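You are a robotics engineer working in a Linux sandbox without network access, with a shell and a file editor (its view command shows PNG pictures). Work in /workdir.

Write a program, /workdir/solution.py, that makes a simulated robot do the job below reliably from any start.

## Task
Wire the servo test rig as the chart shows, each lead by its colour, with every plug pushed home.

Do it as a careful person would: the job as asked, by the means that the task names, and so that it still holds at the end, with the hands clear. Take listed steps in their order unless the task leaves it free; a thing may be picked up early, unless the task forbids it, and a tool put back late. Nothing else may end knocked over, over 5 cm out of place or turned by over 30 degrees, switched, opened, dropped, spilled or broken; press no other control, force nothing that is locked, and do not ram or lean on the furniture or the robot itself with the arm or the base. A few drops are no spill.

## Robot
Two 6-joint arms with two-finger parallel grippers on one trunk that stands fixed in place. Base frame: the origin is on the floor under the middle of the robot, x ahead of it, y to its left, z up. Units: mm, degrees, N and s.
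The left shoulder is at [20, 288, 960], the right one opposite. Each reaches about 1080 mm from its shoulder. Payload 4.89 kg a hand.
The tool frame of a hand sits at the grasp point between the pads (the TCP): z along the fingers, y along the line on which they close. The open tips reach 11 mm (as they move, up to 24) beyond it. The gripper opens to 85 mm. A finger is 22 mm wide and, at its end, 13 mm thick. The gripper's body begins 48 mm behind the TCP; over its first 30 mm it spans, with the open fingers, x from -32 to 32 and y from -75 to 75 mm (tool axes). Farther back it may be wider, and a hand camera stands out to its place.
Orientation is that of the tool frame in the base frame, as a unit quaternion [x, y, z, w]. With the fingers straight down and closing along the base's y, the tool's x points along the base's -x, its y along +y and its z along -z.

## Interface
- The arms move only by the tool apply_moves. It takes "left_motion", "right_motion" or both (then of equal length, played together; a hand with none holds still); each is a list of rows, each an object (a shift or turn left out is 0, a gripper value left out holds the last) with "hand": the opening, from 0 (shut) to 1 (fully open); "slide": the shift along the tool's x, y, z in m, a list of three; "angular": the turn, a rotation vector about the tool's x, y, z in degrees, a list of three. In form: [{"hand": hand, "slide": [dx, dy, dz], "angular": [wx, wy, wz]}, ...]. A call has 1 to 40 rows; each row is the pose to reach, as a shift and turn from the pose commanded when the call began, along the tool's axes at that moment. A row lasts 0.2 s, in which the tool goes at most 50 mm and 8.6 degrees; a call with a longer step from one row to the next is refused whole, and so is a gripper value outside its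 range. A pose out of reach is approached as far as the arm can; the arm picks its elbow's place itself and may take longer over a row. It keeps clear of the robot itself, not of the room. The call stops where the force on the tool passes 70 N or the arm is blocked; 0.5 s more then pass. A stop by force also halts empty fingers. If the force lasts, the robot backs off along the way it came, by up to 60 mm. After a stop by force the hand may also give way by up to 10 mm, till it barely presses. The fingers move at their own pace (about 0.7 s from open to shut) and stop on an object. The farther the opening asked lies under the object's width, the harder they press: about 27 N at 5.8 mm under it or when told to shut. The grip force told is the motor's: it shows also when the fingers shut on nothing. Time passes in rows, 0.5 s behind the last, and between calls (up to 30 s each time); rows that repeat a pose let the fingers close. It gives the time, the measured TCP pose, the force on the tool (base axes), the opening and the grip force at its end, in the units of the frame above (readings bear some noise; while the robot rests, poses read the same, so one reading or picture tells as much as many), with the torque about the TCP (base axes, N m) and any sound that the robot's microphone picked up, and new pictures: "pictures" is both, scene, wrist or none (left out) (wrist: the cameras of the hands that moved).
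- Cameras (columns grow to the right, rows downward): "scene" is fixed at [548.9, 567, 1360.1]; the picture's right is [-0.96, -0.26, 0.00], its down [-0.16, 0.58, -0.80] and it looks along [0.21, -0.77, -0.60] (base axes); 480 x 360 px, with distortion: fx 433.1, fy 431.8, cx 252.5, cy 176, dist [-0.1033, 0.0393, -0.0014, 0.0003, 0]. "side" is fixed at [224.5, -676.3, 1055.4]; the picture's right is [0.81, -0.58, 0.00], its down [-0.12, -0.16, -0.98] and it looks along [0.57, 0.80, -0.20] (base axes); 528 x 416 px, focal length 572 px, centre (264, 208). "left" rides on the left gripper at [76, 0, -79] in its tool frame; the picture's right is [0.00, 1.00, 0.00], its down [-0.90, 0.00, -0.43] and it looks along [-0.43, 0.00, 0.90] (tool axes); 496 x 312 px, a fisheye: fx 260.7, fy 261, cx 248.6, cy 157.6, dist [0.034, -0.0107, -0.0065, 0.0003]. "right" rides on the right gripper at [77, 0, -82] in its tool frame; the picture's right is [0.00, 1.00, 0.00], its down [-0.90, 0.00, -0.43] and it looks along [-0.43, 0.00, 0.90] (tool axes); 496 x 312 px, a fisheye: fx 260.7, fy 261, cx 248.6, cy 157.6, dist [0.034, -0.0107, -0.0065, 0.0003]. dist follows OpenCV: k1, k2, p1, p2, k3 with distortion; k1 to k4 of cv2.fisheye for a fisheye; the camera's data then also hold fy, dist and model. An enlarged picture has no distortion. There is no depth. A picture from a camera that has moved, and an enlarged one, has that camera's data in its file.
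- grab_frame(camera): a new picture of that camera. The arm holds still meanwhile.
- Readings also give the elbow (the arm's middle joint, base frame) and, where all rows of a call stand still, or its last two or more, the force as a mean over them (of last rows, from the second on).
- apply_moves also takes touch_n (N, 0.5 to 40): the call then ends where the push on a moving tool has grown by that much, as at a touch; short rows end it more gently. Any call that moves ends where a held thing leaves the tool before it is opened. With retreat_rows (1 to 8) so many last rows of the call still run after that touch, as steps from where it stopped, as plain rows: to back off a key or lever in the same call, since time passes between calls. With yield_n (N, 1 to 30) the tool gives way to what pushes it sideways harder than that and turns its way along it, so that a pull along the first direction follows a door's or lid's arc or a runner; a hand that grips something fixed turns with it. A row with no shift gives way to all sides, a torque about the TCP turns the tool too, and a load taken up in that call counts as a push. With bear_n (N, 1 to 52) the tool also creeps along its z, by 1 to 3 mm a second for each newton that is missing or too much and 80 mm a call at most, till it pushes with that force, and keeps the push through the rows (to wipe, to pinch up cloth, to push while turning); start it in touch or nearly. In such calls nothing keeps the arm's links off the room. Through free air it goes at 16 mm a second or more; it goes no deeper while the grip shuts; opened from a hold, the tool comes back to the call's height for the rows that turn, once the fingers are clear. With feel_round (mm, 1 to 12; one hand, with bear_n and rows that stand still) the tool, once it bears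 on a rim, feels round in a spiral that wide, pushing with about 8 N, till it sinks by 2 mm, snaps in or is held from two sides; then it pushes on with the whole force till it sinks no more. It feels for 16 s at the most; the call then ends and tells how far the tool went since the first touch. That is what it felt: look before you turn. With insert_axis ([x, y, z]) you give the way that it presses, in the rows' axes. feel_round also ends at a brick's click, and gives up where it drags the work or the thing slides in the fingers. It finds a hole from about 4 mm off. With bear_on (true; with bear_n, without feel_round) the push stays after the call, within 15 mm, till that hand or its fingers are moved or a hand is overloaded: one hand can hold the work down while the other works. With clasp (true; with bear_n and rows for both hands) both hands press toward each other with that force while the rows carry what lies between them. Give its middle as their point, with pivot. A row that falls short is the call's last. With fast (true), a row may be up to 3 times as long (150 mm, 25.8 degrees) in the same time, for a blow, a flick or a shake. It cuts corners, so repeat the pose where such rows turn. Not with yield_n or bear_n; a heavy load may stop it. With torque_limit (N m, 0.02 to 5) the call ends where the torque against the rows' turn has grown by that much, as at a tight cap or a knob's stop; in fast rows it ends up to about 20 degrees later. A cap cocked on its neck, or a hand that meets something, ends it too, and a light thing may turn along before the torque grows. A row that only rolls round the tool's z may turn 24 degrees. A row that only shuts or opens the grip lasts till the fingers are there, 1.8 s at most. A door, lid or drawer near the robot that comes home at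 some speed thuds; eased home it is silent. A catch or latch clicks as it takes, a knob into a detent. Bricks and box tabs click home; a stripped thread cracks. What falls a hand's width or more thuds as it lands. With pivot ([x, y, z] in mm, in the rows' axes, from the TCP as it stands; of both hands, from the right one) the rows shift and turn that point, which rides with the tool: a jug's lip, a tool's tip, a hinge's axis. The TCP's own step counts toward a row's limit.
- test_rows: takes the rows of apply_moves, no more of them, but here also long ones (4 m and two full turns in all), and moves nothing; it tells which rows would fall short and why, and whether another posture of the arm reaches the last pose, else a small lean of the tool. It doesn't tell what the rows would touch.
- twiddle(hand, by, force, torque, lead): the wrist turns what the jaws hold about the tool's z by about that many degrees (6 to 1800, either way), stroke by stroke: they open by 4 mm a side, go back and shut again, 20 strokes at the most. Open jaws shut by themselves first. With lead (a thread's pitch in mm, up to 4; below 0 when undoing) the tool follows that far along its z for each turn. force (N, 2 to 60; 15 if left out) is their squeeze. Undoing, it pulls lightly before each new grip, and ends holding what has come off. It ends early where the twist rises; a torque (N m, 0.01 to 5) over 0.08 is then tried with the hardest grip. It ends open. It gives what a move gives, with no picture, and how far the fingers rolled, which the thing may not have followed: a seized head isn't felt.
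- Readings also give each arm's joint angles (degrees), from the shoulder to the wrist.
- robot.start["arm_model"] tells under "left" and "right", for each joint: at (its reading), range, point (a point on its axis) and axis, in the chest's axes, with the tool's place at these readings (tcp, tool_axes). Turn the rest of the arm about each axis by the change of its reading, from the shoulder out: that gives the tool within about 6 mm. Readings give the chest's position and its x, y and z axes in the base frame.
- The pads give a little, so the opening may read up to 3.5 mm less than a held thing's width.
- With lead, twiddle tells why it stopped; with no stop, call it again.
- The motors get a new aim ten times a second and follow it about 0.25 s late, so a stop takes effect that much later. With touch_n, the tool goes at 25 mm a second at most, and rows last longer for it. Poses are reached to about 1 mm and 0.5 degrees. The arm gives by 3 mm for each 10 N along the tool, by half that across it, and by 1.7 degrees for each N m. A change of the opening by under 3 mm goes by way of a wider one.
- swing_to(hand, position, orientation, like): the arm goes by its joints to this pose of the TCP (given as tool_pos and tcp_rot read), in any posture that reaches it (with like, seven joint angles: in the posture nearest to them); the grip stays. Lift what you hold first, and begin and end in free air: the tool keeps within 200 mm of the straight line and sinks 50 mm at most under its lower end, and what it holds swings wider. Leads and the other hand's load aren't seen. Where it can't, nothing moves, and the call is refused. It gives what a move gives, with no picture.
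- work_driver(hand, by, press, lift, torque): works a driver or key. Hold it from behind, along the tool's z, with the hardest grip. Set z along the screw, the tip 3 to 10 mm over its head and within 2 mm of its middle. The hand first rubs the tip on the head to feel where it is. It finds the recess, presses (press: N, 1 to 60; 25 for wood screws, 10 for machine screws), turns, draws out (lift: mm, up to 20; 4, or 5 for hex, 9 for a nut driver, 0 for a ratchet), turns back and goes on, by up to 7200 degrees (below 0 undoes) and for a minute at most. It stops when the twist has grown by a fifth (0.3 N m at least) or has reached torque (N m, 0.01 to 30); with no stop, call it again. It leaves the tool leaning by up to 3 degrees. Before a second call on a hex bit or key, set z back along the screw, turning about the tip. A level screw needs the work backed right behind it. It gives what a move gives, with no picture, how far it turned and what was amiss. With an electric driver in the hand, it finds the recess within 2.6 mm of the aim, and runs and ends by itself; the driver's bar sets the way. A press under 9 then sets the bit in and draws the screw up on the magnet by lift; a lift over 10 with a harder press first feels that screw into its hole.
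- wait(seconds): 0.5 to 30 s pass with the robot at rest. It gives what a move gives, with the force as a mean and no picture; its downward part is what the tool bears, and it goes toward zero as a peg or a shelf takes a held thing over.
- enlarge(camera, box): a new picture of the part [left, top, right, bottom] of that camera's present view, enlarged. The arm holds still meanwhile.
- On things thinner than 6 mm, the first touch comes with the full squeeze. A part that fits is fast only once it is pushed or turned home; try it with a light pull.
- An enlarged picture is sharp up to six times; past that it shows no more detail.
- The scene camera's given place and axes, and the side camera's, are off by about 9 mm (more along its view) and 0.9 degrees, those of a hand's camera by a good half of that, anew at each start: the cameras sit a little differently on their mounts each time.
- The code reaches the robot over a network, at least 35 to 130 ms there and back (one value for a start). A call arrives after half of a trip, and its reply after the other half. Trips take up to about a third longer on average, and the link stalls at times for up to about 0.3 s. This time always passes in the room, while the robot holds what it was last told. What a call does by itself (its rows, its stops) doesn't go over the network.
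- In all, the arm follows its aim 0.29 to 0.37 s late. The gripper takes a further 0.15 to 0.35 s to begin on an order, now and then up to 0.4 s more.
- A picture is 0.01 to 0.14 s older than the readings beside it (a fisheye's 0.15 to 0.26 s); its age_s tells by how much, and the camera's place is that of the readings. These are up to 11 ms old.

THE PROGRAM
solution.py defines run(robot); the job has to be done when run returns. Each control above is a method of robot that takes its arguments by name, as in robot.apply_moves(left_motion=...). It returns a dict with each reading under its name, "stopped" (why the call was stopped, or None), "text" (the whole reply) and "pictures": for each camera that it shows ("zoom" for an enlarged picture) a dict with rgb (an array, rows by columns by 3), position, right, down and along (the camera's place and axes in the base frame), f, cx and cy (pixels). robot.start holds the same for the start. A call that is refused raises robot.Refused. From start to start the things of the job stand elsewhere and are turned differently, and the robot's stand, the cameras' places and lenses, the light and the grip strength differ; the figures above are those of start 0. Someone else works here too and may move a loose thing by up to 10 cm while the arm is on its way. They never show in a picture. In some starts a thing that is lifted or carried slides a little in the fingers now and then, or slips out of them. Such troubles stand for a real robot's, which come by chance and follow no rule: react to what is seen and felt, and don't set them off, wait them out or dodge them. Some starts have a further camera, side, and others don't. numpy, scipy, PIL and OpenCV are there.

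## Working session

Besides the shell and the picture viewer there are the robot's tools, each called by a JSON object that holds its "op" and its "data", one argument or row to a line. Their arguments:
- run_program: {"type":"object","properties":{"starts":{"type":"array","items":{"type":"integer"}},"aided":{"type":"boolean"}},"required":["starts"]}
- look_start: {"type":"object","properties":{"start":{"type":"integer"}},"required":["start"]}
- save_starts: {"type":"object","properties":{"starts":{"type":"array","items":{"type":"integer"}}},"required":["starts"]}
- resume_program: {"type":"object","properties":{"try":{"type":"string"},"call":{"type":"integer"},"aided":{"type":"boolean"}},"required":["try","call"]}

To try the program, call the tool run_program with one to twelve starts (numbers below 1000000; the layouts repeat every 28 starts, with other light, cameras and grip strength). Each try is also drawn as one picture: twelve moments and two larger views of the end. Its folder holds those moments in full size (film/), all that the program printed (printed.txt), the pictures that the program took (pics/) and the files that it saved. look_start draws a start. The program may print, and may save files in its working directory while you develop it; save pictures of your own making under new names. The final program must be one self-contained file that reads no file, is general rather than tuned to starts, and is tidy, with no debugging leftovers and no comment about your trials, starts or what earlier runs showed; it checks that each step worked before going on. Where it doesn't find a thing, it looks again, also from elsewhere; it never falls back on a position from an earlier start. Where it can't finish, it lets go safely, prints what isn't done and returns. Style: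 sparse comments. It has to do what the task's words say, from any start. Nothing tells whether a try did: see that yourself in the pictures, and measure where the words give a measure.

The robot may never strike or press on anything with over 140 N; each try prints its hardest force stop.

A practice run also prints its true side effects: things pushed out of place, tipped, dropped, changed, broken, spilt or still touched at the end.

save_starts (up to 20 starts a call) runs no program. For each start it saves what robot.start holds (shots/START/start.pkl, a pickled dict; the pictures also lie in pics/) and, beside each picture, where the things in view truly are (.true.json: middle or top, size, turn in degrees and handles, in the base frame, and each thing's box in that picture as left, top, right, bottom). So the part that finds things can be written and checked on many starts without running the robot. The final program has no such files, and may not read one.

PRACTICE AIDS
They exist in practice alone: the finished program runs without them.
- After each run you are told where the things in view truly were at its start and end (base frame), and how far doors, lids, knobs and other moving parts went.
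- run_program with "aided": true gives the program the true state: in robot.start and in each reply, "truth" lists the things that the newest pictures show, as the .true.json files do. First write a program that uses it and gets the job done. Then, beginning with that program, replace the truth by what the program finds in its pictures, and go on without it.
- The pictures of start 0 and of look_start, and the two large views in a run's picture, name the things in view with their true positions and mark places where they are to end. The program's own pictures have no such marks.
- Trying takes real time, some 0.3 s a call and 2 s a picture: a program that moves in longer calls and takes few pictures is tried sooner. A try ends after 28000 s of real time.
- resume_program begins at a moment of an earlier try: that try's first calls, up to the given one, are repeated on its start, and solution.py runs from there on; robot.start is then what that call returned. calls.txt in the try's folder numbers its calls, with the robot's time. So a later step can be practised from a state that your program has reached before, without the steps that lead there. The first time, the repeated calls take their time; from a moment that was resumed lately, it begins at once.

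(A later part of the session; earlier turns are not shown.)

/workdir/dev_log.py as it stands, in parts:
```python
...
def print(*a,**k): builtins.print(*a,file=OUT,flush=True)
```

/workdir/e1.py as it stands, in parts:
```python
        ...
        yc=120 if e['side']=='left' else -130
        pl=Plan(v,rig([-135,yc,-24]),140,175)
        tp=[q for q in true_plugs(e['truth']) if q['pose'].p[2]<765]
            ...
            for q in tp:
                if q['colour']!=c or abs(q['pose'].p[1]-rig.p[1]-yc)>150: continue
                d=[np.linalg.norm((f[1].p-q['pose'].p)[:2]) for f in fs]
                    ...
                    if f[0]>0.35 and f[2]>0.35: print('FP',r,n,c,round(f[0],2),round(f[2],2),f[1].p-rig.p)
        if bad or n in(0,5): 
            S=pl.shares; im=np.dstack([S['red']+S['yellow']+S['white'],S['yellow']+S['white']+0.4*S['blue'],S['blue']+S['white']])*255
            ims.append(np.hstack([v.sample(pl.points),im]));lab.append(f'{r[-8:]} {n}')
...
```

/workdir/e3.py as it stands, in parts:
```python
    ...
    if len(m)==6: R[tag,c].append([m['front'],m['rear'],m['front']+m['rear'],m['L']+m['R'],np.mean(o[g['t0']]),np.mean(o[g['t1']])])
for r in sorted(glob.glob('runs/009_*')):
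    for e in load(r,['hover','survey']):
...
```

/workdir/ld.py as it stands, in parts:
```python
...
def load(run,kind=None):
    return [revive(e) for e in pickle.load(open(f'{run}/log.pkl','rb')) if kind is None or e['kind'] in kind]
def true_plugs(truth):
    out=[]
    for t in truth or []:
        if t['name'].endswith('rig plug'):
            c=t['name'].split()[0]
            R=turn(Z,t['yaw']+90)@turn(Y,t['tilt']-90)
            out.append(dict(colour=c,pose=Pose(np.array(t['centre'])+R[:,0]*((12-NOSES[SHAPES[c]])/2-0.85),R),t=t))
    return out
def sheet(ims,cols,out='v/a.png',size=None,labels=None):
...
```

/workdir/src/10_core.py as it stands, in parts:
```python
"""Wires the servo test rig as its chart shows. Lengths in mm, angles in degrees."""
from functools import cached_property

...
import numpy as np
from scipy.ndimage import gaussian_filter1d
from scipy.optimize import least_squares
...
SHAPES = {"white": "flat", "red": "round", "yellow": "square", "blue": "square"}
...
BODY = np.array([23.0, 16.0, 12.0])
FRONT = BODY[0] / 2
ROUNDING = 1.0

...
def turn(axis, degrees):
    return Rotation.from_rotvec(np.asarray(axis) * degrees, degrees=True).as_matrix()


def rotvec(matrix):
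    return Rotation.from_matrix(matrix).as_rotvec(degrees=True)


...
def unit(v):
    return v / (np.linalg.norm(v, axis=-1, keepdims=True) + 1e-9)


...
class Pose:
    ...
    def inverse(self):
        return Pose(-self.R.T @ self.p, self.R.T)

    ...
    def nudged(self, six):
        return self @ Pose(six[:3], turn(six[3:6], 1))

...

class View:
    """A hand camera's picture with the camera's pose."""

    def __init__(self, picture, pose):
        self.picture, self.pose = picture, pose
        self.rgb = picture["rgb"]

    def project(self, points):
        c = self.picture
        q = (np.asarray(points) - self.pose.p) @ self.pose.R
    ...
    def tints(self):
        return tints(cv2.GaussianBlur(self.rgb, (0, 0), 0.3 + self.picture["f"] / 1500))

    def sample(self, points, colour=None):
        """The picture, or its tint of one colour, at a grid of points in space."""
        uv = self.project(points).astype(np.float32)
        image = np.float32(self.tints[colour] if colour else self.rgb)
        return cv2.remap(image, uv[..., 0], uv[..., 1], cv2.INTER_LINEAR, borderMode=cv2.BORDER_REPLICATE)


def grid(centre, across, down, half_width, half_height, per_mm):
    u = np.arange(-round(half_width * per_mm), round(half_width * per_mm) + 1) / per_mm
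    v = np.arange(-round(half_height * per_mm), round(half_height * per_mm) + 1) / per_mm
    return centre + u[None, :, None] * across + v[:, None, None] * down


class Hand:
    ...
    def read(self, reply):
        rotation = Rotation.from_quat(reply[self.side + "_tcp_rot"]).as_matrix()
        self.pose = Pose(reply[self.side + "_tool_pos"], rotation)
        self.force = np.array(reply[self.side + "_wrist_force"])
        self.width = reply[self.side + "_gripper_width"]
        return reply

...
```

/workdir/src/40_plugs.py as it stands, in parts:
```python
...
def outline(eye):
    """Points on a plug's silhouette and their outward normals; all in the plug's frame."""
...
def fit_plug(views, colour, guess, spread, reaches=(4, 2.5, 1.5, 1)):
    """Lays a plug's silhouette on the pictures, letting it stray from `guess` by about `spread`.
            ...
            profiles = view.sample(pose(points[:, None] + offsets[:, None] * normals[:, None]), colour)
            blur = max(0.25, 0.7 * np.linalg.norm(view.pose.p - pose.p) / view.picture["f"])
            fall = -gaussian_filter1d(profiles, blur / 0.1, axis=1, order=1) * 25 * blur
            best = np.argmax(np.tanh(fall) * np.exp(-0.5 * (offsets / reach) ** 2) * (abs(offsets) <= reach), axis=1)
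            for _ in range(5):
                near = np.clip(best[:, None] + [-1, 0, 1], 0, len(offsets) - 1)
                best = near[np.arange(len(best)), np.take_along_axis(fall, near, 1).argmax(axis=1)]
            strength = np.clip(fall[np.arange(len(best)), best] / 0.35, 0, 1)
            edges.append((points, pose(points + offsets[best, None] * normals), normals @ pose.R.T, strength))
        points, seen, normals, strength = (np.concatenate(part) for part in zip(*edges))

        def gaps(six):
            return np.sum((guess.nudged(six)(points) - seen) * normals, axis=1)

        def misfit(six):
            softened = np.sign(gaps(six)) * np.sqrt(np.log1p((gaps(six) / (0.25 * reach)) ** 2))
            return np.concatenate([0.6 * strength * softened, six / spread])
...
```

```bash
cd /workdir && sed -i 's/pose(points + offsets\[best, None\] \* normals)/pose(points + (offsets[best, None] + EDGE_BIAS) * normals)/' src/40_plugs.py && sed -i 's/^ROUNDING = 1.0/ROUNDING = 1.0\nEDGE_BIAS = 0.13/' src/10_core.py && cat > e4.py <<'E'
from ld import *
import time,sys
ims=[];lab=[];T=[]
def draw(v,P,im):
    pts,_=outline(P.inverse()(v.pose.p))
    for u in v.project(P(pts)): cv2.circle(im,(int(u[0]*8),int(u[1]*8)),14,(0,255,0),-1,cv2.LINE_AA,3)
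rng=np.random.default_rng(0)
for r in sorted(glob.glob('runs/009_*')):
    for b in load(r,['held']):
        c=b['colour']; G=(b['tool']@b['held']).nudged([-0.85,0,0,0,0,0])
        tp=min((q for q in true_plugs(b['truth']) if q['colour']==c),key=lambda q:np.linalg.norm(q['pose'].p-G.p))
        P,q=fit_plug([b['view']],c,G.nudged(rng.normal(size=6)*[1,0,1,0,0,0]),np.array([2,1,2.,2,5,2]),reaches=(3,2,1.2,0.8))
        d=tp['pose'].inverse()@P; n=G.inverse()@tp['pose']
        T.append([list(SHAPES).index(c),q,*d.p,*rotvec(d.R)])
        print(r[-7:],c,np.round(T[-1][1:],2),'true-nominal',n.p,rotvec(n.R),b['width'])
        if c=='white' or q<0.8:
            im=b['view'].rgb.copy();draw(b['view'],P,im);ims.append(im[30:430,50:450]);lab.append(r[-7:]+' %.2f'%q)
T=np.array(T);np.set_printoptions(precision=2)
for k,c in enumerate(SHAPES):
    a=T[T[:,0]==k]; print(c,np.median(a[:,1:],axis=0),a[:,1:].std(0))
sheet(ims[:24],6,size=320,labels=lab)
E
python3 e4.py
```

```text
start10 yellow [ 1.   4.5  0.7 -4.1 -0.2 -3.8  1. ] true-nominal [-0.6 -0.3  0.8] [ 0.1  0.1 -0.8] 15.9
start10 yellow [ 1.   4.5  0.6 -4.2 -0.6 -5.5  0.5] true-nominal [ 0.3 -0.2 -0.3] [ 0.3 -0.4 -0.2] 15.9
start10 blue [ 1.   3.5 -0.1 -3.3 -0.1 -1.8  0.1] true-nominal [ 0.1  0.3 -0.1] [ 0.1 -1.3  0.1] 15.9
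start10 blue [ 1.   3.4 -0.2 -3.7  0.  -3.5  1.2] true-nominal [-0.1  0.5  0.2] [-0.3 -0.1 -1. ] 16.3
start10 red [ 1.   4.5 -0.1 -3.  -0.5 -3.9  0.6] true-nominal [ 0.6  0.4 -0.4] [ 0.1 -0.3 -0.8] 16.3
start10 red [ 1.   4.2  0.6 -3.1 -0.2 -6.  -0.4] true-nominal [ 0.4 -0.  -0.1] [0.2 0.1 0.1] 15.8
start10 white [ 0.6 -0.6  0.9  0.9  0.4 -0.1  1.5] true-nominal [ 0.5  0.1 -0.1] [-0.2  0.2 -0.3] 16.0
start10 white [  0.9   3.4   1.3  -2.9  -0.2 -10.8   2.5] true-nominal [ 0.5  0.  -0.7] [0.1 1.9 0. ] 15.9
start13 blue [ 1.   4.4  0.3 -3.  -0.1 -4.5 -0.3] true-nominal [-0.3  0.   0.6] [-0.1  1.3 -0.1] 16.2
start13 blue [ 0.9  1.9  0.2 -1.2  0.5 -0.8 -0.3] true-nominal [3.5 0.2 0.2] [-0.2 -0.2  0.1] 15.9
start13 yellow [ 1.   4.3  0.5 -2.6 -0.1 -2.8 -0.5] true-nominal [-0.2  0.1  0.4] [0.1 0.1 0.5] 16.1
start13 yellow [ 1.   2.5 -0.1 -1.3 -0.9 -1.1 -0.6] true-nominal [-0.4  1.1  0.3] [0.2 0.  0.4] 16.5
start13 white [ 0.8  4.3 -0.3 -3.4  0.8 -7.4 -1.9] true-nominal [-0.5  0.1  0.2] [-0.4  0.1  0.2] 16.2
start13 white [ 0.7  1.4 -0.  -0.2  0.8 -0.7  0.6] true-nominal [ 0.1  0.3 -0.1] [ 0.2 -1.1 -0.4] 15.9
start13 red [ 1.   3.2  0.  -3.1 -0.5 -1.2 -0. ] true-nominal [0.2 0.4 1.2] [ 0.1 -0.9  0. ] 15.8
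start13 red [ 0.6  0.9  1.3 -1.2 -1.6  0.5  2.9] true-nominal [-0.  -1.2 -1.8] [ 0.3 -1.1 -2.7] 16.7
start21 blue [ 1.   3.9 -0.9 -3.4 -0.5 -4.1  0.5] true-nominal [-0.3  0.3  0.2] [ 0.1  0.2 -0.3] 16.0
start21 blue [ 1.   3.4 -0.4 -2.8 -0.1 -2.8  0.5] true-nominal [0.4 0.2 0.3] [-0.3 -0.2 -0.3] 16.1
start21 white [ 0.9  0.5 -0.2 -0.7 -0.3 -2.8  0.6] true-nominal [-0.9 -0.1 -0. ] [0.2 0.2 0. ] 16.0
start21 red [ 1.   2.6 -0.2 -3.1 -0.6 -3.1 -0.2] true-nominal [-0.   0.   0.3] [ 0.1 -0.1  0.7] 16.0
start21 red [ 1.   3.3 -0.2 -2.9  0.4 -2.9  0.6] true-nominal [0.4 0.  0.1] [-0.2  0.  -0.1] 16.0
start21 white [ 0.8  4.7  0.3 -4.7 -0.1 -8.   1.8] true-nominal [ 0.  -0.2  0.1] [-0.   0.3  0.2] 16.0
start24 yellow [ 1.   3.3  0.4 -2.9 -0.9 -4.8 -0. ] true-nominal [-0.3  0.1 -0.7] [0.3 0.2 0.3] 16.1
start24 yellow [ 1.   2.7  0.7 -3.1 -0.3 -2.7 -0.1] true-nominal [-0.3 -0.2  0.4] [-0.2 -0.1 -0.1] 16.1
start24 blue [ 1.   3.9  0.6 -4.  -0.8 -2.6 -0. ] true-nominal [-0.3 -0.2  0.5] [ 0.2 -0.7 -0.5] 16.1
start24 blue [ 1.   3.3  0.6 -3.4  0.3 -3.8 -0.6] true-nominal [-0.  -0.2 -0.1] [-0.5  0.2  0.1] 16.0
start24 red [ 1.   4.3  0.2 -3.1  0.2 -3.1  0. ] true-nominal [-0.6  0.8 -0.1] [ 0.1 -0.1  0.1] 16.0
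start24 red [ 1.   3.6  1.  -3.  -0.3 -4.1  0.5] true-nominal [-0.5 -0.2  0.1] [ 0.4 -0.1 -0.6] 16.1
start24 white [ 0.8  3.5  0.3 -3.   0.1 -8.1 -2.1] true-nominal [-0.3 -0.3 -0.1] [0.  1.4 0. ] 15.9
start24 white [ 0.8  2.8 -0.2 -3.   0.5 -5.9 -2.3] true-nominal [-0.6  0.2  0. ] [-0.  -0.1  0.3] 16.0
start27 blue [ 1.   4.3  0.  -4.  -0.9 -4.8 -0. ] true-nominal [-0.   0.3  0.6] [ 0.2 -0.2  0. ] 15.9
start27 blue [ 1.   4.2  0.8 -3.2 -0.9 -4.2  0.5] true-nominal [-0.6 -0.3  0. ] [ 0.2 -0.1  0. ] 16.2
start27 yellow [ 0.5 -2.3  0.5 -6.2  0.8 -3.5 -1.6] true-nominal [4.5 0.4 4.8] [-0.   0.2  1.1] 15.8
start27 yellow [ 1.   3.   0.2 -3.3 -0.  -2.6  0.2] true-nominal [5.3 0.1 0.4] [-0.2  0.1 -0. ] 15.8
_start7 yellow [ 1.   1.7  0.  -1.6  1.  -1.4 -0.8] true-nominal [ 0.2  0.2 -0.2] [-0.3  0.2  0.4] 15.7
_start7 blue [ 1.   2.8  0.2 -2.5  0.9 -4.3 -0.4] true-nominal [-0.6  0.4  0.2] [-0.1  1.3 -0.1] 15.9
_start7 blue [ 1.   2.   0.5 -2.1 -0.1 -4.1 -0.1] true-nominal [-0.1  0.1 -0.4] [-0.   0.1 -0.5] 16.0
_start7 yellow [ 1.   2.1  1.  -2.5  0.4 -2.8 -0.6] true-nominal [ 0.1 -0.3  0.3] [ 0.2  0.  -0.1] 16.0
_start7 red [ 0.9  3.1  0.4 -2.6  0.4 -5.6  0.3] true-nominal [ 0.6 -0.2 -0.6] [-0.2  1.2 -0.8] 16.2
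_start7 red [ 1.   2.6 -0.5 -2.3  0.2 -3.1 -0.5] true-nominal [0.  0.6 0.2] [-0.3  0.2  0.2] 15.8
_start7 white [ 0.8  2.7  1.1  0.6 -1.2  2.4  2.4] true-nominal [-0.4  0.3  0.3] [0.1 0.  0.8] 15.6
_start7 white [ 0.9  3.6  1.4 -4.   1.2 -7.8  2.9] true-nominal [ 0.1 -0.2  0.6] [ 0.1 -0.2 -0.4] 16.0
_start9 yellow [ 1.   3.1  0.7 -3.3 -0.5 -3.   1. ] true-nominal [ 0.3 -0.4 -0. ] [ 0.2 -0.1 -1.1] 16.0
_start9 yellow [ 1.   2.5  0.1 -3.3  0.  -3.3  0.6] true-nominal [-0.2  0.1  0.6] [-0.1  0.1  0.1] 16.2
_start9 blue [ 1.   2.7  0.2 -3.  -0.6 -3.1  0.1] true-nominal [ 0.2 -0.3  0.6] [ 0.1 -0.1  0.2] 15.9
_start9 blue [ 1.   4.1 -0.2 -3.4  0.4 -4.1  0.7] true-nominal [-0.7  0.3  0.4] [-0.3  0.1 -0. ] 16.0
_start9 white [ 0.8  2.4 -0.5 -3.7  0.8 -6.6 -1.2] true-nominal [ 0.5 -0.2  0.1] [ 0.2  0.  -0.5] 16.2
_start9 white [ 0.9  2.3 -1.2 -2.5 -0.  -5.5 -1.8] true-nominal [ 0.   0.4 -0.2] [ 0.2  0.  -0.7] 16.0
_start9 red [ 1.   2.1 -0.2 -2.9 -0.4 -2.2 -0. ] true-nominal [0.6 0.2 0.1] [ 0.1 -1.2 -0.2] 16.1
_start9 red [ 0.6  0.1  0.1 -0.8 -0.5  4.6  0.8] true-nominal [-0.   0.3  0. ] [-0.  -0.1  0.2] 16.1
white [ 0.83  2.77  0.12 -2.94  0.25 -6.28  0.62] [0.09 1.48 0.78 1.8  0.64 3.79 1.9 ]
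red [ 0.99  3.16  0.05 -2.93 -0.37 -3.07  0.15] [0.15 1.28 0.5  0.75 0.53 2.71 0.86]
yellow [ 1.    2.85  0.47 -3.19 -0.15 -2.91 -0.06] [0.13 1.73 0.31 1.23 0.57 1.19 0.75]
blue [ 0.99  3.49  0.18 -3.24 -0.08 -3.91  0.02] [0.01 0.78 0.44 0.72 0.54 1.07 0.49]
```

View /workdir/v/a.png

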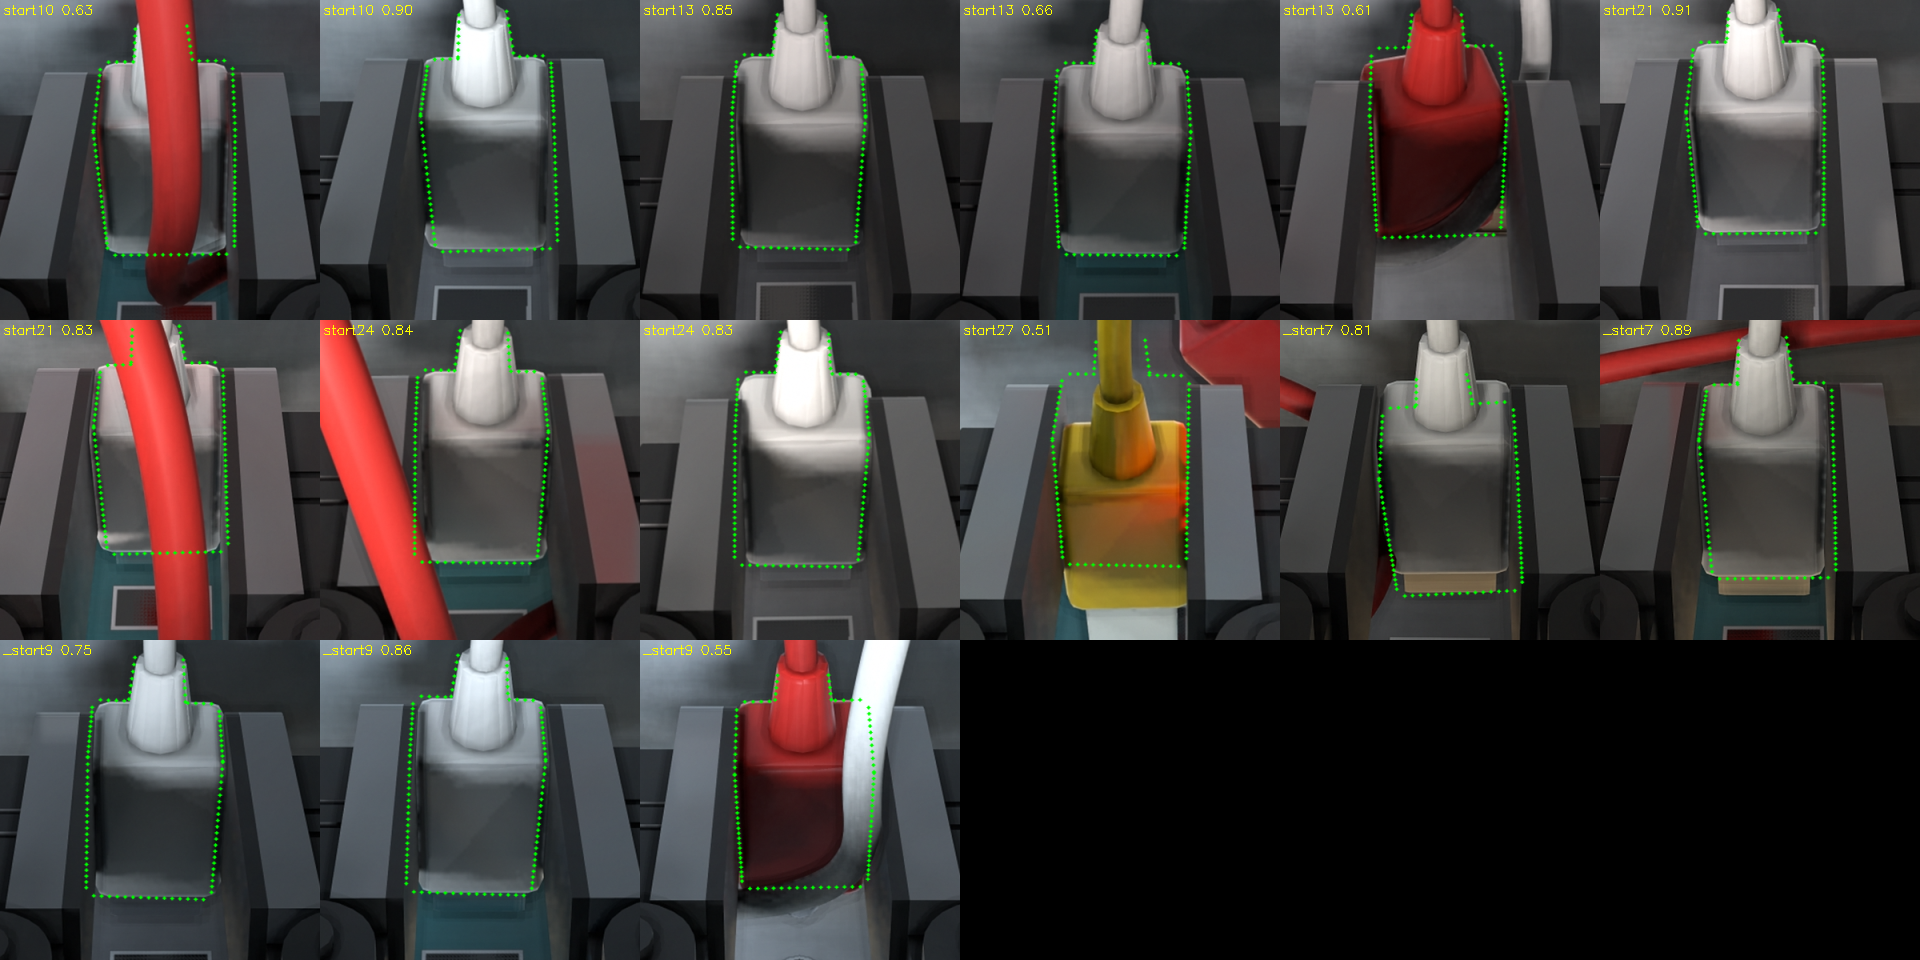

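```bash
cd /workdir && cat > src/40_plugs.py <<'E'


# ---------------------------------------------------------------- plugs in pictures
# A plug's frame: origin amid its body, x towards the nose, z up when it lies flat.

def tail_radius(x):
    return np.interp(x, [-23, -22.5, -FRONT], [2.0, 2.75, 3.75])


def on_plug(points, margin=0.0, nose=0.0):
    """Whether points in a plug's frame lie in its body, its nose or the start of its cable."""
    x, y, z = np.moveaxis(points, -1, 0)
    body = np.linalg.norm(np.maximum(abs(points) - BODY / 2 + ROUNDING, 0), axis=-1) < ROUNDING + margin
    tail = (x < 0) & (x > -34) & (np.hypot(y, z) < tail_radius(x) + margin)
    return body | tail | (x > 0) & (x < FRONT + nose + margin) & (abs(y) < 6 + margin) & (abs(z) < 4 + margin)


def outline(eye):
    """Points on a plug's silhouette and their outward normals; all in the plug's frame."""
    core, points, normals = BODY / 2 - ROUNDING, [], []
    for along in range(3):
        i, j = (along + 1) % 3, (along + 2) % 3
        for a, b in ((1, 1), (1, -1), (-1, 1), (-1, -1)):
            corner = a * core[i] * AXES[i] + b * core[j] * AXES[j]
            if (a * (eye - corner)[i] > 0) != (b * (eye - corner)[j] > 0):
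                normal = unit(np.cross(AXES[along], eye - corner))
                normal *= np.sign(normal @ corner)
                for t in np.arange(-core[along], core[along] + 0.1):
                    points.append(corner + ROUNDING * normal + t * AXES[along])
                    normals.append(normal)
    for normal in np.outer((1, -1), unit(np.cross(X, eye))):
        for x in np.arange(-21.5, -FRONT):
            points.append(x * X + tail_radius(x) * normal)
            normals.append(normal)
    points, normals = np.array(points), np.array(normals)
    rays = (points + 0.8 * normals)[:, None] + np.arange(-30, 30)[:, None] * unit(eye - points)[:, None]
    free = ~on_plug(rays).any(axis=1)
    return points[free], normals[free]


def edges(view, colour, pose, reach, flanks):
    """Silhouette points, where the picture has its edges near them, the normals and the edges' strength."""
    points, normals = outline(pose.inverse()(view.pose.p))
    keep = flanks | (abs(points[:, 1]) < 7.2)
    points, normals = points[keep], normals[keep]
    offsets = np.arange(-reach - 2, reach + 2.01, 0.1)
    profiles = view.sample(pose(points[:, None] + offsets[:, None] * normals[:, None]), colour)
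    blur = max(0.25, 0.7 * np.linalg.norm(view.pose.p - pose.p) / view.picture["f"])
    fall = -gaussian_filter1d(profiles, blur / 0.1, axis=1, order=1) * 25 * blur
    best = np.argmax(np.tanh(fall) * np.exp(-0.5 * (offsets / reach) ** 2) * (abs(offsets) <= reach), axis=1)
    each = np.arange(len(best))
    for _ in range(5):
        near = np.clip(best[:, None] + [-1, 0, 1], 0, len(offsets) - 1)
        best = near[each, np.take_along_axis(fall, near, 1).argmax(axis=1)]
    seen = pose(points + (offsets[best, None] + EDGE_BIAS) * normals)
    return points, seen, normals @ pose.R.T, np.clip(fall[each, best] / 0.35, 0, 1)


def fit_plug(views, colour, guess, spread, reaches=(4, 2.5, 1.5, 1), flanks=True):
    """Lays a plug's silhouette on the pictures, letting it stray from `guess` by about `spread`.

    Returns its pose and the share of the silhouette that the pictures bear out."""
    change = np.zeros(6)
    for reach in reaches:
        found = [edges(view, colour, guess.nudged(change), reach, flanks) for view in views]
        points, seen, normals, strength = (np.concatenate(part) for part in zip(*found))

        def gaps(six):
            return np.sum((guess.nudged(six)(points) - seen) * normals, axis=1)

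        def misfit(six):
            scaled = gaps(six) / (0.25 * reach)
            return np.concatenate([0.6 * strength * np.sign(scaled) * np.sqrt(np.log1p(scaled ** 2)), six / spread])

        change = least_squares(misfit, change, x_scale=spread, max_nfev=15).x
    return guess.nudged(change), np.mean(strength * (abs(gaps(change)) < 0.6))


def disc(diameter):
    return cv2.getStructuringElement(cv2.MORPH_ELLIPSE, (diameter, diameter))


def grown(mask, by):
    return cv2.dilate(np.uint8(mask), disc(2 * by + 1)) > 0


def filtered(image, kernel):
    return cv2.filter2D(np.float32(image), -1, np.float32(kernel), borderType=cv2.BORDER_REPLICATE)


@cache
def plug_templates():
    """For each heading: the weights of the body with its tail, and of a ring round them."""
    templates = {}
    for yaw in range(0, 360, 10):
        local = grid(np.zeros(3), Y, X, 32, 32, 1) @ turn(Z, yaw)
        body = on_plug(local) & (local[..., 0] > -FRONT)
        tail = on_plug(local) & (local[..., 0] < -16)
        ring = on_plug(local, 7) & ~on_plug(local, 3.5) & (local[..., 0] > -30)
        templates[yaw] = 0.8 * body / body.sum() + 0.2 * tail / tail.sum(), ring / ring.sum()
    return templates


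class Plan:
    """A picture laid out on the level plane through `centre`, one cell to the mm."""

    def __init__(self, view, centre, half_length, half_width):
        self.view = view
        self.points = grid(centre, Y, X, half_width, half_length, 1)
        self.seen = view.inside(view.project(self.points), 1)
        self.shares = {colour: np.clip((view.sample(self.points, colour) - low) / 0.25, 0, 1) * self.seen
                       for colour, low in (("red", 0.35), ("yellow", 0.42), ("blue", 0.48))}
        self.cables = {colour: share > 0.6 for colour, share in self.shares.items()}
        plain = ~grown(sum(self.shares.values()) > 0.3, 1) & self.seen
        light = view.sample(self.points, "white")
        around = cv2.blur(light * plain, (25, 25)) / (cv2.blur(np.float32(plain), (25, 25)) + 1e-3)
        light = np.where(plain, light, around)
        ground = cv2.morphologyEx(cv2.morphologyEx(light, cv2.MORPH_CLOSE, disc(3)), cv2.MORPH_OPEN, disc(23))
        self.shares["white"] = np.clip((light - ground - 0.15) / 0.35, 0, 1) * plain
        self.cables["white"] = (self.ridges(light) > 0.22) & (self.shares["white"] > 0.3)

    @staticmethod
    def ridges(light):
        """By how much a streak as wide as a cable is brighter than both its sides."""
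        heights = []
        for yaw in range(0, 180, 15):
            x, y, _ = np.moveaxis(grid(np.zeros(3), Y, X, 10, 10, 1) @ turn(Z, yaw), -1, 0)
            bands = [np.exp(-(y - side) ** 2 / 1.5) * (abs(x) < 6) for side in (0, -4.5, 4.5)]
            middle, one, other = (filtered(light, band / band.sum()) for band in bands)
            heights.append(middle - np.maximum(one, other))
        return np.max(heights, axis=0)

    def at(self, image, points):
        """The values of a map at points in space; nothing outside it."""
        cell = np.round(np.asarray(points) - self.points[0, 0])[..., :2].astype(int)
        inside = np.all((cell >= 0) & (cell < image.shape), axis=-1)
        return image[cell[..., 0] * inside, cell[..., 1] * inside] * inside

    def silhouette(self, pose, margin, nose=0.0):
        """The cells on which a plug at `pose` appears."""
        mask = np.zeros(self.seen.shape, bool)
        rays = self.points - self.view.pose.p
        rays /= rays[..., 2:]
        middles = self.points + rays * (pose.p[2] - self.points[..., 2:])
        near = np.linalg.norm(middles - pose.p, axis=-1) < 45
        for height in np.linspace(-6, 6, 5):
            mask[near] |= on_plug(pose.inverse()(middles[near] + height * rays[near]), margin, nose)
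        return mask

    def plugs(self, colour, most):
        """The poses that look most like a plug's, with their scores; a cable may lie across."""
        share, found = self.shares[colour].copy(), []
        others = np.any([mask for name, mask in self.cables.items() if name != colour], axis=0)
        thick = grown(cv2.morphologyEx(np.uint8(others), cv2.MORPH_OPEN, disc(9)), 2)
        hidden = grown(others, 1) & ~thick
        for _ in range(most):
            scores = np.array([filtered(np.maximum(share, 0.55 * hidden), core) - 0.9 * filtered(share, ring)
                               for core, ring in plug_templates().values()])
            scores *= filtered(share, disc(17) / disc(17).sum()) > 0.2
            k, v, u = np.unravel_index(np.argmax(scores), scores.shape)
            if scores[k, v, u] < 0.4:
                break
            pose = Pose(self.points[v, u], turn(Z, list(plug_templates())[k]))
            found.append((scores[k, v, u], pose))
            share[self.silhouette(pose, 1.5)] = 0
        return found
E
python3 - <<'E'
s=open('/workdir/src/10_core.py').read()
s=s.replace("import cached_property","import cache, cached_property")
s=s.replace('''class View:
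''','''def tints(rgb):
    """How much each pixel has of each lead's colour; a lead stands out by about 1."""
    logs = np.log(np.float32(rgb) + 6)
    warm, cool = logs[..., 0] - logs[..., 1], logs[..., 2] - logs[..., 1]
    grey = (abs(warm) < 0.2) & (abs(cool) < 0.15)
    if grey.any():
        warm, cool = warm - np.median(warm[grey]), cool - np.median(cool[grey])
    glare = np.clip((np.float32(rgb[..., :2].min(axis=-1)) - 225) / 25, 0, 1)
    return {"white": logs.min(axis=-1) / 0.35, "red": np.tanh(warm / 1.3) / 0.75,
            "yellow": np.tanh(-cool / 1.3) * (1.25 + 0.6 * glare), "blue": cool / 0.6}


class View:
''')
open('/workdir/src/10_core.py','w').write(s)
s=open('/workdir/e1.py').read()
s=s.replace("pl=Plan(v,rig([-135,yc,-24]),140,175)","pl=Plan(v,rig([-135,95 if yc>0 else -150,-24]),130,148 if yc>0 else 175)")
s=s.replace("abs(q['pose'].p[1]-rig.p[1]-yc)>150","not pl.at(pl.seen,q['pose'].p+[[0,15,0],[0,-15,0]]).all()")
s=s.replace("S=pl.shares;","S={k:np.maximum(0.35*pl.shares[k],pl.cables[k]) for k in pl.shares};")
s=s.replace("if bad or n in(0,5): ","if bad or n in(3,7): ")
open('/workdir/e1.py','w').write(s)
E
python3 e1.py
```

```text
Still running in the background as job /tmp/bash_jobs.1000/b02f0a2fecdf (pid 2350).
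```

View /workdir/v/a.png

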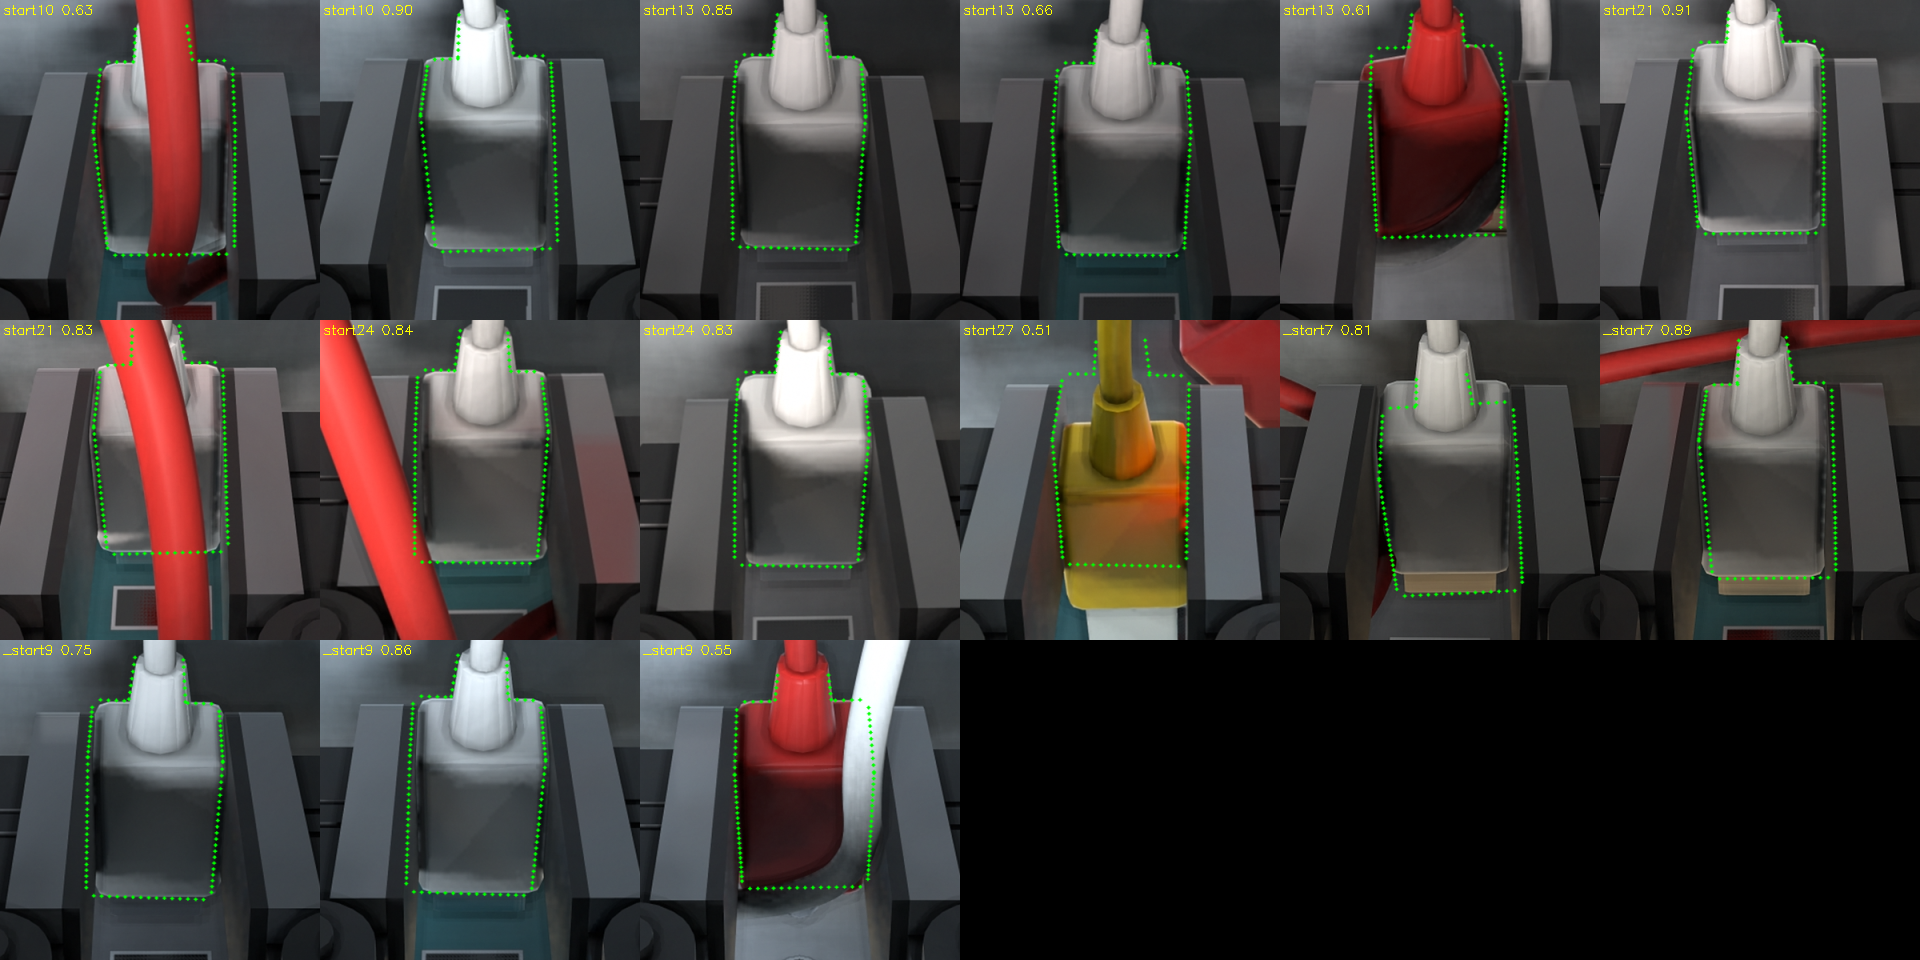

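```bash
cd /workdir && kill -- -$(cat /tmp/bash_jobs.1000/b02f0a2fecdf/pid); python3 - <<'E'
s=open('src/40_plugs.py').read()
a=s.index("@cache\ndef plug_templates"); b=s.index("class Plan:")
s=s[:a]+'''@cache
def plug_templates():
    """For every tenth degree of heading: the weights of a body with its tail, and of a ring round them."""
    cores, rings = [], []
    for yaw in range(0, 360, 10):
        local = grid(np.zeros(3), Y, X, 32, 32, 1).reshape(-1, 3) @ turn(Z, yaw)
        body = on_plug(local) & (local[:, 0] > -FRONT)
        tail = on_plug(local) & (local[:, 0] < -16)
        ring = on_plug(local, 7) & ~on_plug(local, 3.5) & (local[:, 0] > -30)
        cores.append(0.8 * body / body.sum() + 0.2 * tail / tail.sum())
        rings.append(ring / ring.sum())
    return np.float32(cores).T, np.float32(rings).T


'''+s[b:]
a=s.index("        for _ in range(most):\n            scores = np.array([filtered")
s=s[:a]+'''        cores, rings = plug_templates()
        for _ in range(most):
            likely = filtered(share, disc(17) / disc(17).sum())[::2, ::2]
            cells = 2 * np.column_stack(np.unravel_index(np.argsort(-likely, axis=None), likely.shape))
            v, u = cells[:min(1200, np.count_nonzero(likely > 0.3))].T
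            if not len(v):
                break
            own, shown = (sliding_window_view(np.pad(np.float32(image), 32), (65, 65))[v, u].reshape(len(v), -1)
                          for image in (share, np.maximum(share, 0.55 * hidden)))
            scores = shown @ cores - 0.9 * own @ rings
            i, k = np.unravel_index(np.argmax(scores), scores.shape)
            if scores[i, k] < 0.4:
                break
            found.append((scores[i, k], Pose(self.points[v[i], u[i]], turn(Z, 10 * k))))
            share[self.silhouette(found[-1][1], 1.5)] = 0
        return found
'''
open('src/40_plugs.py','w').write(s)
s=open('src/10_core.py').read()
s=s.replace("from scipy.ndimage","from numpy.lib.stride_tricks import sliding_window_view\nfrom scipy.ndimage")
open('src/10_core.py','w').write(s)
E
time timeout 500 python3 e1.py
```

```text
FP runs/009_start10 0 white 0.43 0.49 [ -8.  -53.8 -24.1]
FP runs/009_start10 1 white 0.52 0.42 [-148.3  -93.6  -24. ]
FP runs/009_start10 3 white 0.5 0.35 [ -38.1 -132.9  -23.9]
FP runs/009_start10 4 white 0.43 0.37 [ -40.2 -134.3  -23.9]
FP runs/009_start10 4 yellow 0.44 0.36 [-16.3 -56.5 -24. ]
FP runs/009_start10 8 white 0.59 0.41 [-10.2  52.8 -23.7]
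FP runs/009_start10 8 white 0.58 0.35 [-86.7  39.7 -24. ]
FP runs/009_start10 8 red 0.61 0.39 [ -6.2  59.7 -23.5]
FP runs/009_start10 9 white 0.8 0.39 [-63.7  79.  -24.1]
FP runs/009_start10 9 white 0.62 0.73 [  1.6 197.6 -22.8]
FP runs/009_start10 9 red 0.61 0.39 [ -6.4  59.6 -23.6]
FP runs/009_start13 0 red 0.98 0.79 [-110.6   12.5  -24.5]
FP runs/009_start13 1 white 0.52 0.39 [ -91.9 -153.6  -24. ]
FP runs/009_start13 1 white 0.49 0.43 [ -18.6 -183.1  -23.8]
FP runs/009_start13 1 red 0.98 0.8 [-110.    12.7  -24.5]
FP runs/009_start13 2 white 0.43 0.39 [ -82.3 -131.8  -24.2]
FP runs/009_start13 2 red 0.98 0.79 [-110.1   12.6  -24.6]
FP runs/009_start13 7 white 0.57 0.41 [ -5.1  52.8 -23.4]
FP runs/009_start13 7 white 0.56 0.52 [  1.2 196.9 -23.2]
FP runs/009_start13 8 white 0.59 0.39 [ -0.8 197.  -23.1]
FP runs/009_start13 8 white 0.57 0.43 [ -3.6  53.  -23.2]
FP runs/009_start13 9 white 0.63 0.37 [-13.9  89.5 -24.1]
FP runs/009_start13 9 white 0.61 0.52 [  0.6 197.  -23.3]
FP runs/009_start13 9 white 0.53 0.36 [-12.3  61.3 -23.9]
FP runs/009_start21 7 white 0.66 0.37 [-147.    -0.5  -24.2]
FP runs/009_start21 9 white 0.61 0.4 [-17.5 113.  -24.3]
FP runs/009_start21 9 white 0.59 0.42 [-17.6  57.3 -24.1]
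FP runs/009_start21 9 red 0.47 0.42 [ -9.4  37.8 -23.6]
FP runs/009_start24 0 white 0.46 0.38 [-131.5 -167.   -24. ]
FP runs/009_start24 0 white 0.41 0.42 [-137.9 -104.2  -24.2]
FP runs/009_start24 1 white 0.41 0.43 [-138.3 -104.2  -24.2]
FP runs/009_start24 8 white 0.64 0.47 [-85.2  45.2 -24. ]
FP runs/009_start24 8 white 0.63 0.38 [-18.4  53.1 -24.4]
FP runs/009_start24 9 white 0.75 0.37 [-69.4  79.9 -24. ]
FP runs/009_start24 9 white 0.64 0.37 [ -9.7  53.  -23.7]
FP runs/009_start24 9 white 0.61 0.71 [  2.7 197.9 -22.7]
FP runs/009_start24 9 red 0.64 0.38 [-14.3  58.2 -24. ]
FP runs/009_start27 0 white 0.53 0.48 [ -91.6 -129.7  -24.1]
FP runs/009_start27 0 red 0.93 0.88 [-76.1  14.6 -24.4]
FP runs/009_start27 1 red 0.94 0.87 [-76.4  14.2 -24.4]
FP runs/009_start27 2 red 0.94 0.92 [-76.1  14.4 -24.4]
FP runs/009_start27 3 white 0.43 0.45 [-92.4 -43.4 -24.3]
FP runs/009_start27 3 red 0.94 0.9 [-76.4  14.4 -24.3]
FP runs/009_start27 4 red 0.93 0.94 [-76.1  14.9 -24.3]
FP runs/009_start27 4 yellow 0.49 0.36 [-93.1 -51.7 -23.8]
FP runs/009_start7 0 white 0.5 0.36 [ -9.3 -52.1 -23.6]
FP runs/009_start7 1 white 0.44 0.39 [ -23.4 -200.   -24. ]
FP runs/009_start7 8 red 0.51 0.38 [-11.2  15.9 -24. ]
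FP runs/009_start7 9 red 0.49 0.37 [-10.3  14.9 -23.8]
FP runs/009_start9 0 white 0.44 0.4 [ -8.9 -98.1 -23.4]
FP runs/009_start9 3 white 0.47 0.47 [-90.6 -53.1 -24.1]
FP runs/009_start9 7 white 0.59 0.68 [  0.9 197.8 -23. ]
FP runs/009_start9 7 white 0.56 0.39 [ -4.9  53.9 -23.3]
FP runs/009_start9 8 white 0.6 0.72 [  1.9 197.5 -22.9]
FP runs/009_start9 9 white 0.64 0.4 [-52.   79.5 -23.9]
FP runs/009_start9 9 white 0.61 0.51 [ -0.2 197.5 -23.1]
FP runs/008_start0 1 white 0.48 0.39 [-22.7 -72.5 -24.1]
FP runs/008_start0 2 white 0.4 0.36 [ -54.8 -202.5  -24.1]
FP runs/008_start15 3 white 0.49 0.44 [ -23.7 -183.7  -24.3]
FP runs/008_start15 6 white 0.54 0.43 [-94.1  93.8 -24.1]
OFF runs/008_start15 7 white [ 0.   0.8  0.5  0.8 -3.9 -0.3 -4. ]
FP runs/008_start15 8 white 0.51 0.38 [-108.    -5.6  -23.8]
FP runs/008_start15 9 white 0.55 0.49 [ -4.5  52.3 -23.3]
FP runs/008_start15 9 white 0.51 0.4 [-72.4  79.8 -23.8]
1.4998505115509033
white 49 score [0.74 0.78 0.94] q [0.51 0.8  0.94] err [-0.12 -0.19 -0.26  0.14] [0.66 1.   0.23 1.1 ]
   fp 103 [0.8  0.73]
red 62 score [0.83 0.92 0.97] q [0.61 0.69 0.81] err [ 0.19  0.08 -0.32  0.49] [0.78 0.76 0.29 1.6 ]
   fp 82 [0.98 0.94]
yellow 49 score [0.79 0.89 0.96] q [0.56 0.65 0.86] err [-0.41  0.04 -0.18  0.02] [0.55 0.76 0.31 1.28]
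   fp 56 [0.6  0.36]
blue 49 score [0.91 0.92 0.96] q [0.79 0.83 0.88] err [-0.61 -0.11 -0.34 -0.7 ] [0.59 0.71 0.32 0.9 ]
   fp 41 [0.59 0.33]
real	2m38.201s
user	3m17.236s
sys	0m2.561s
```

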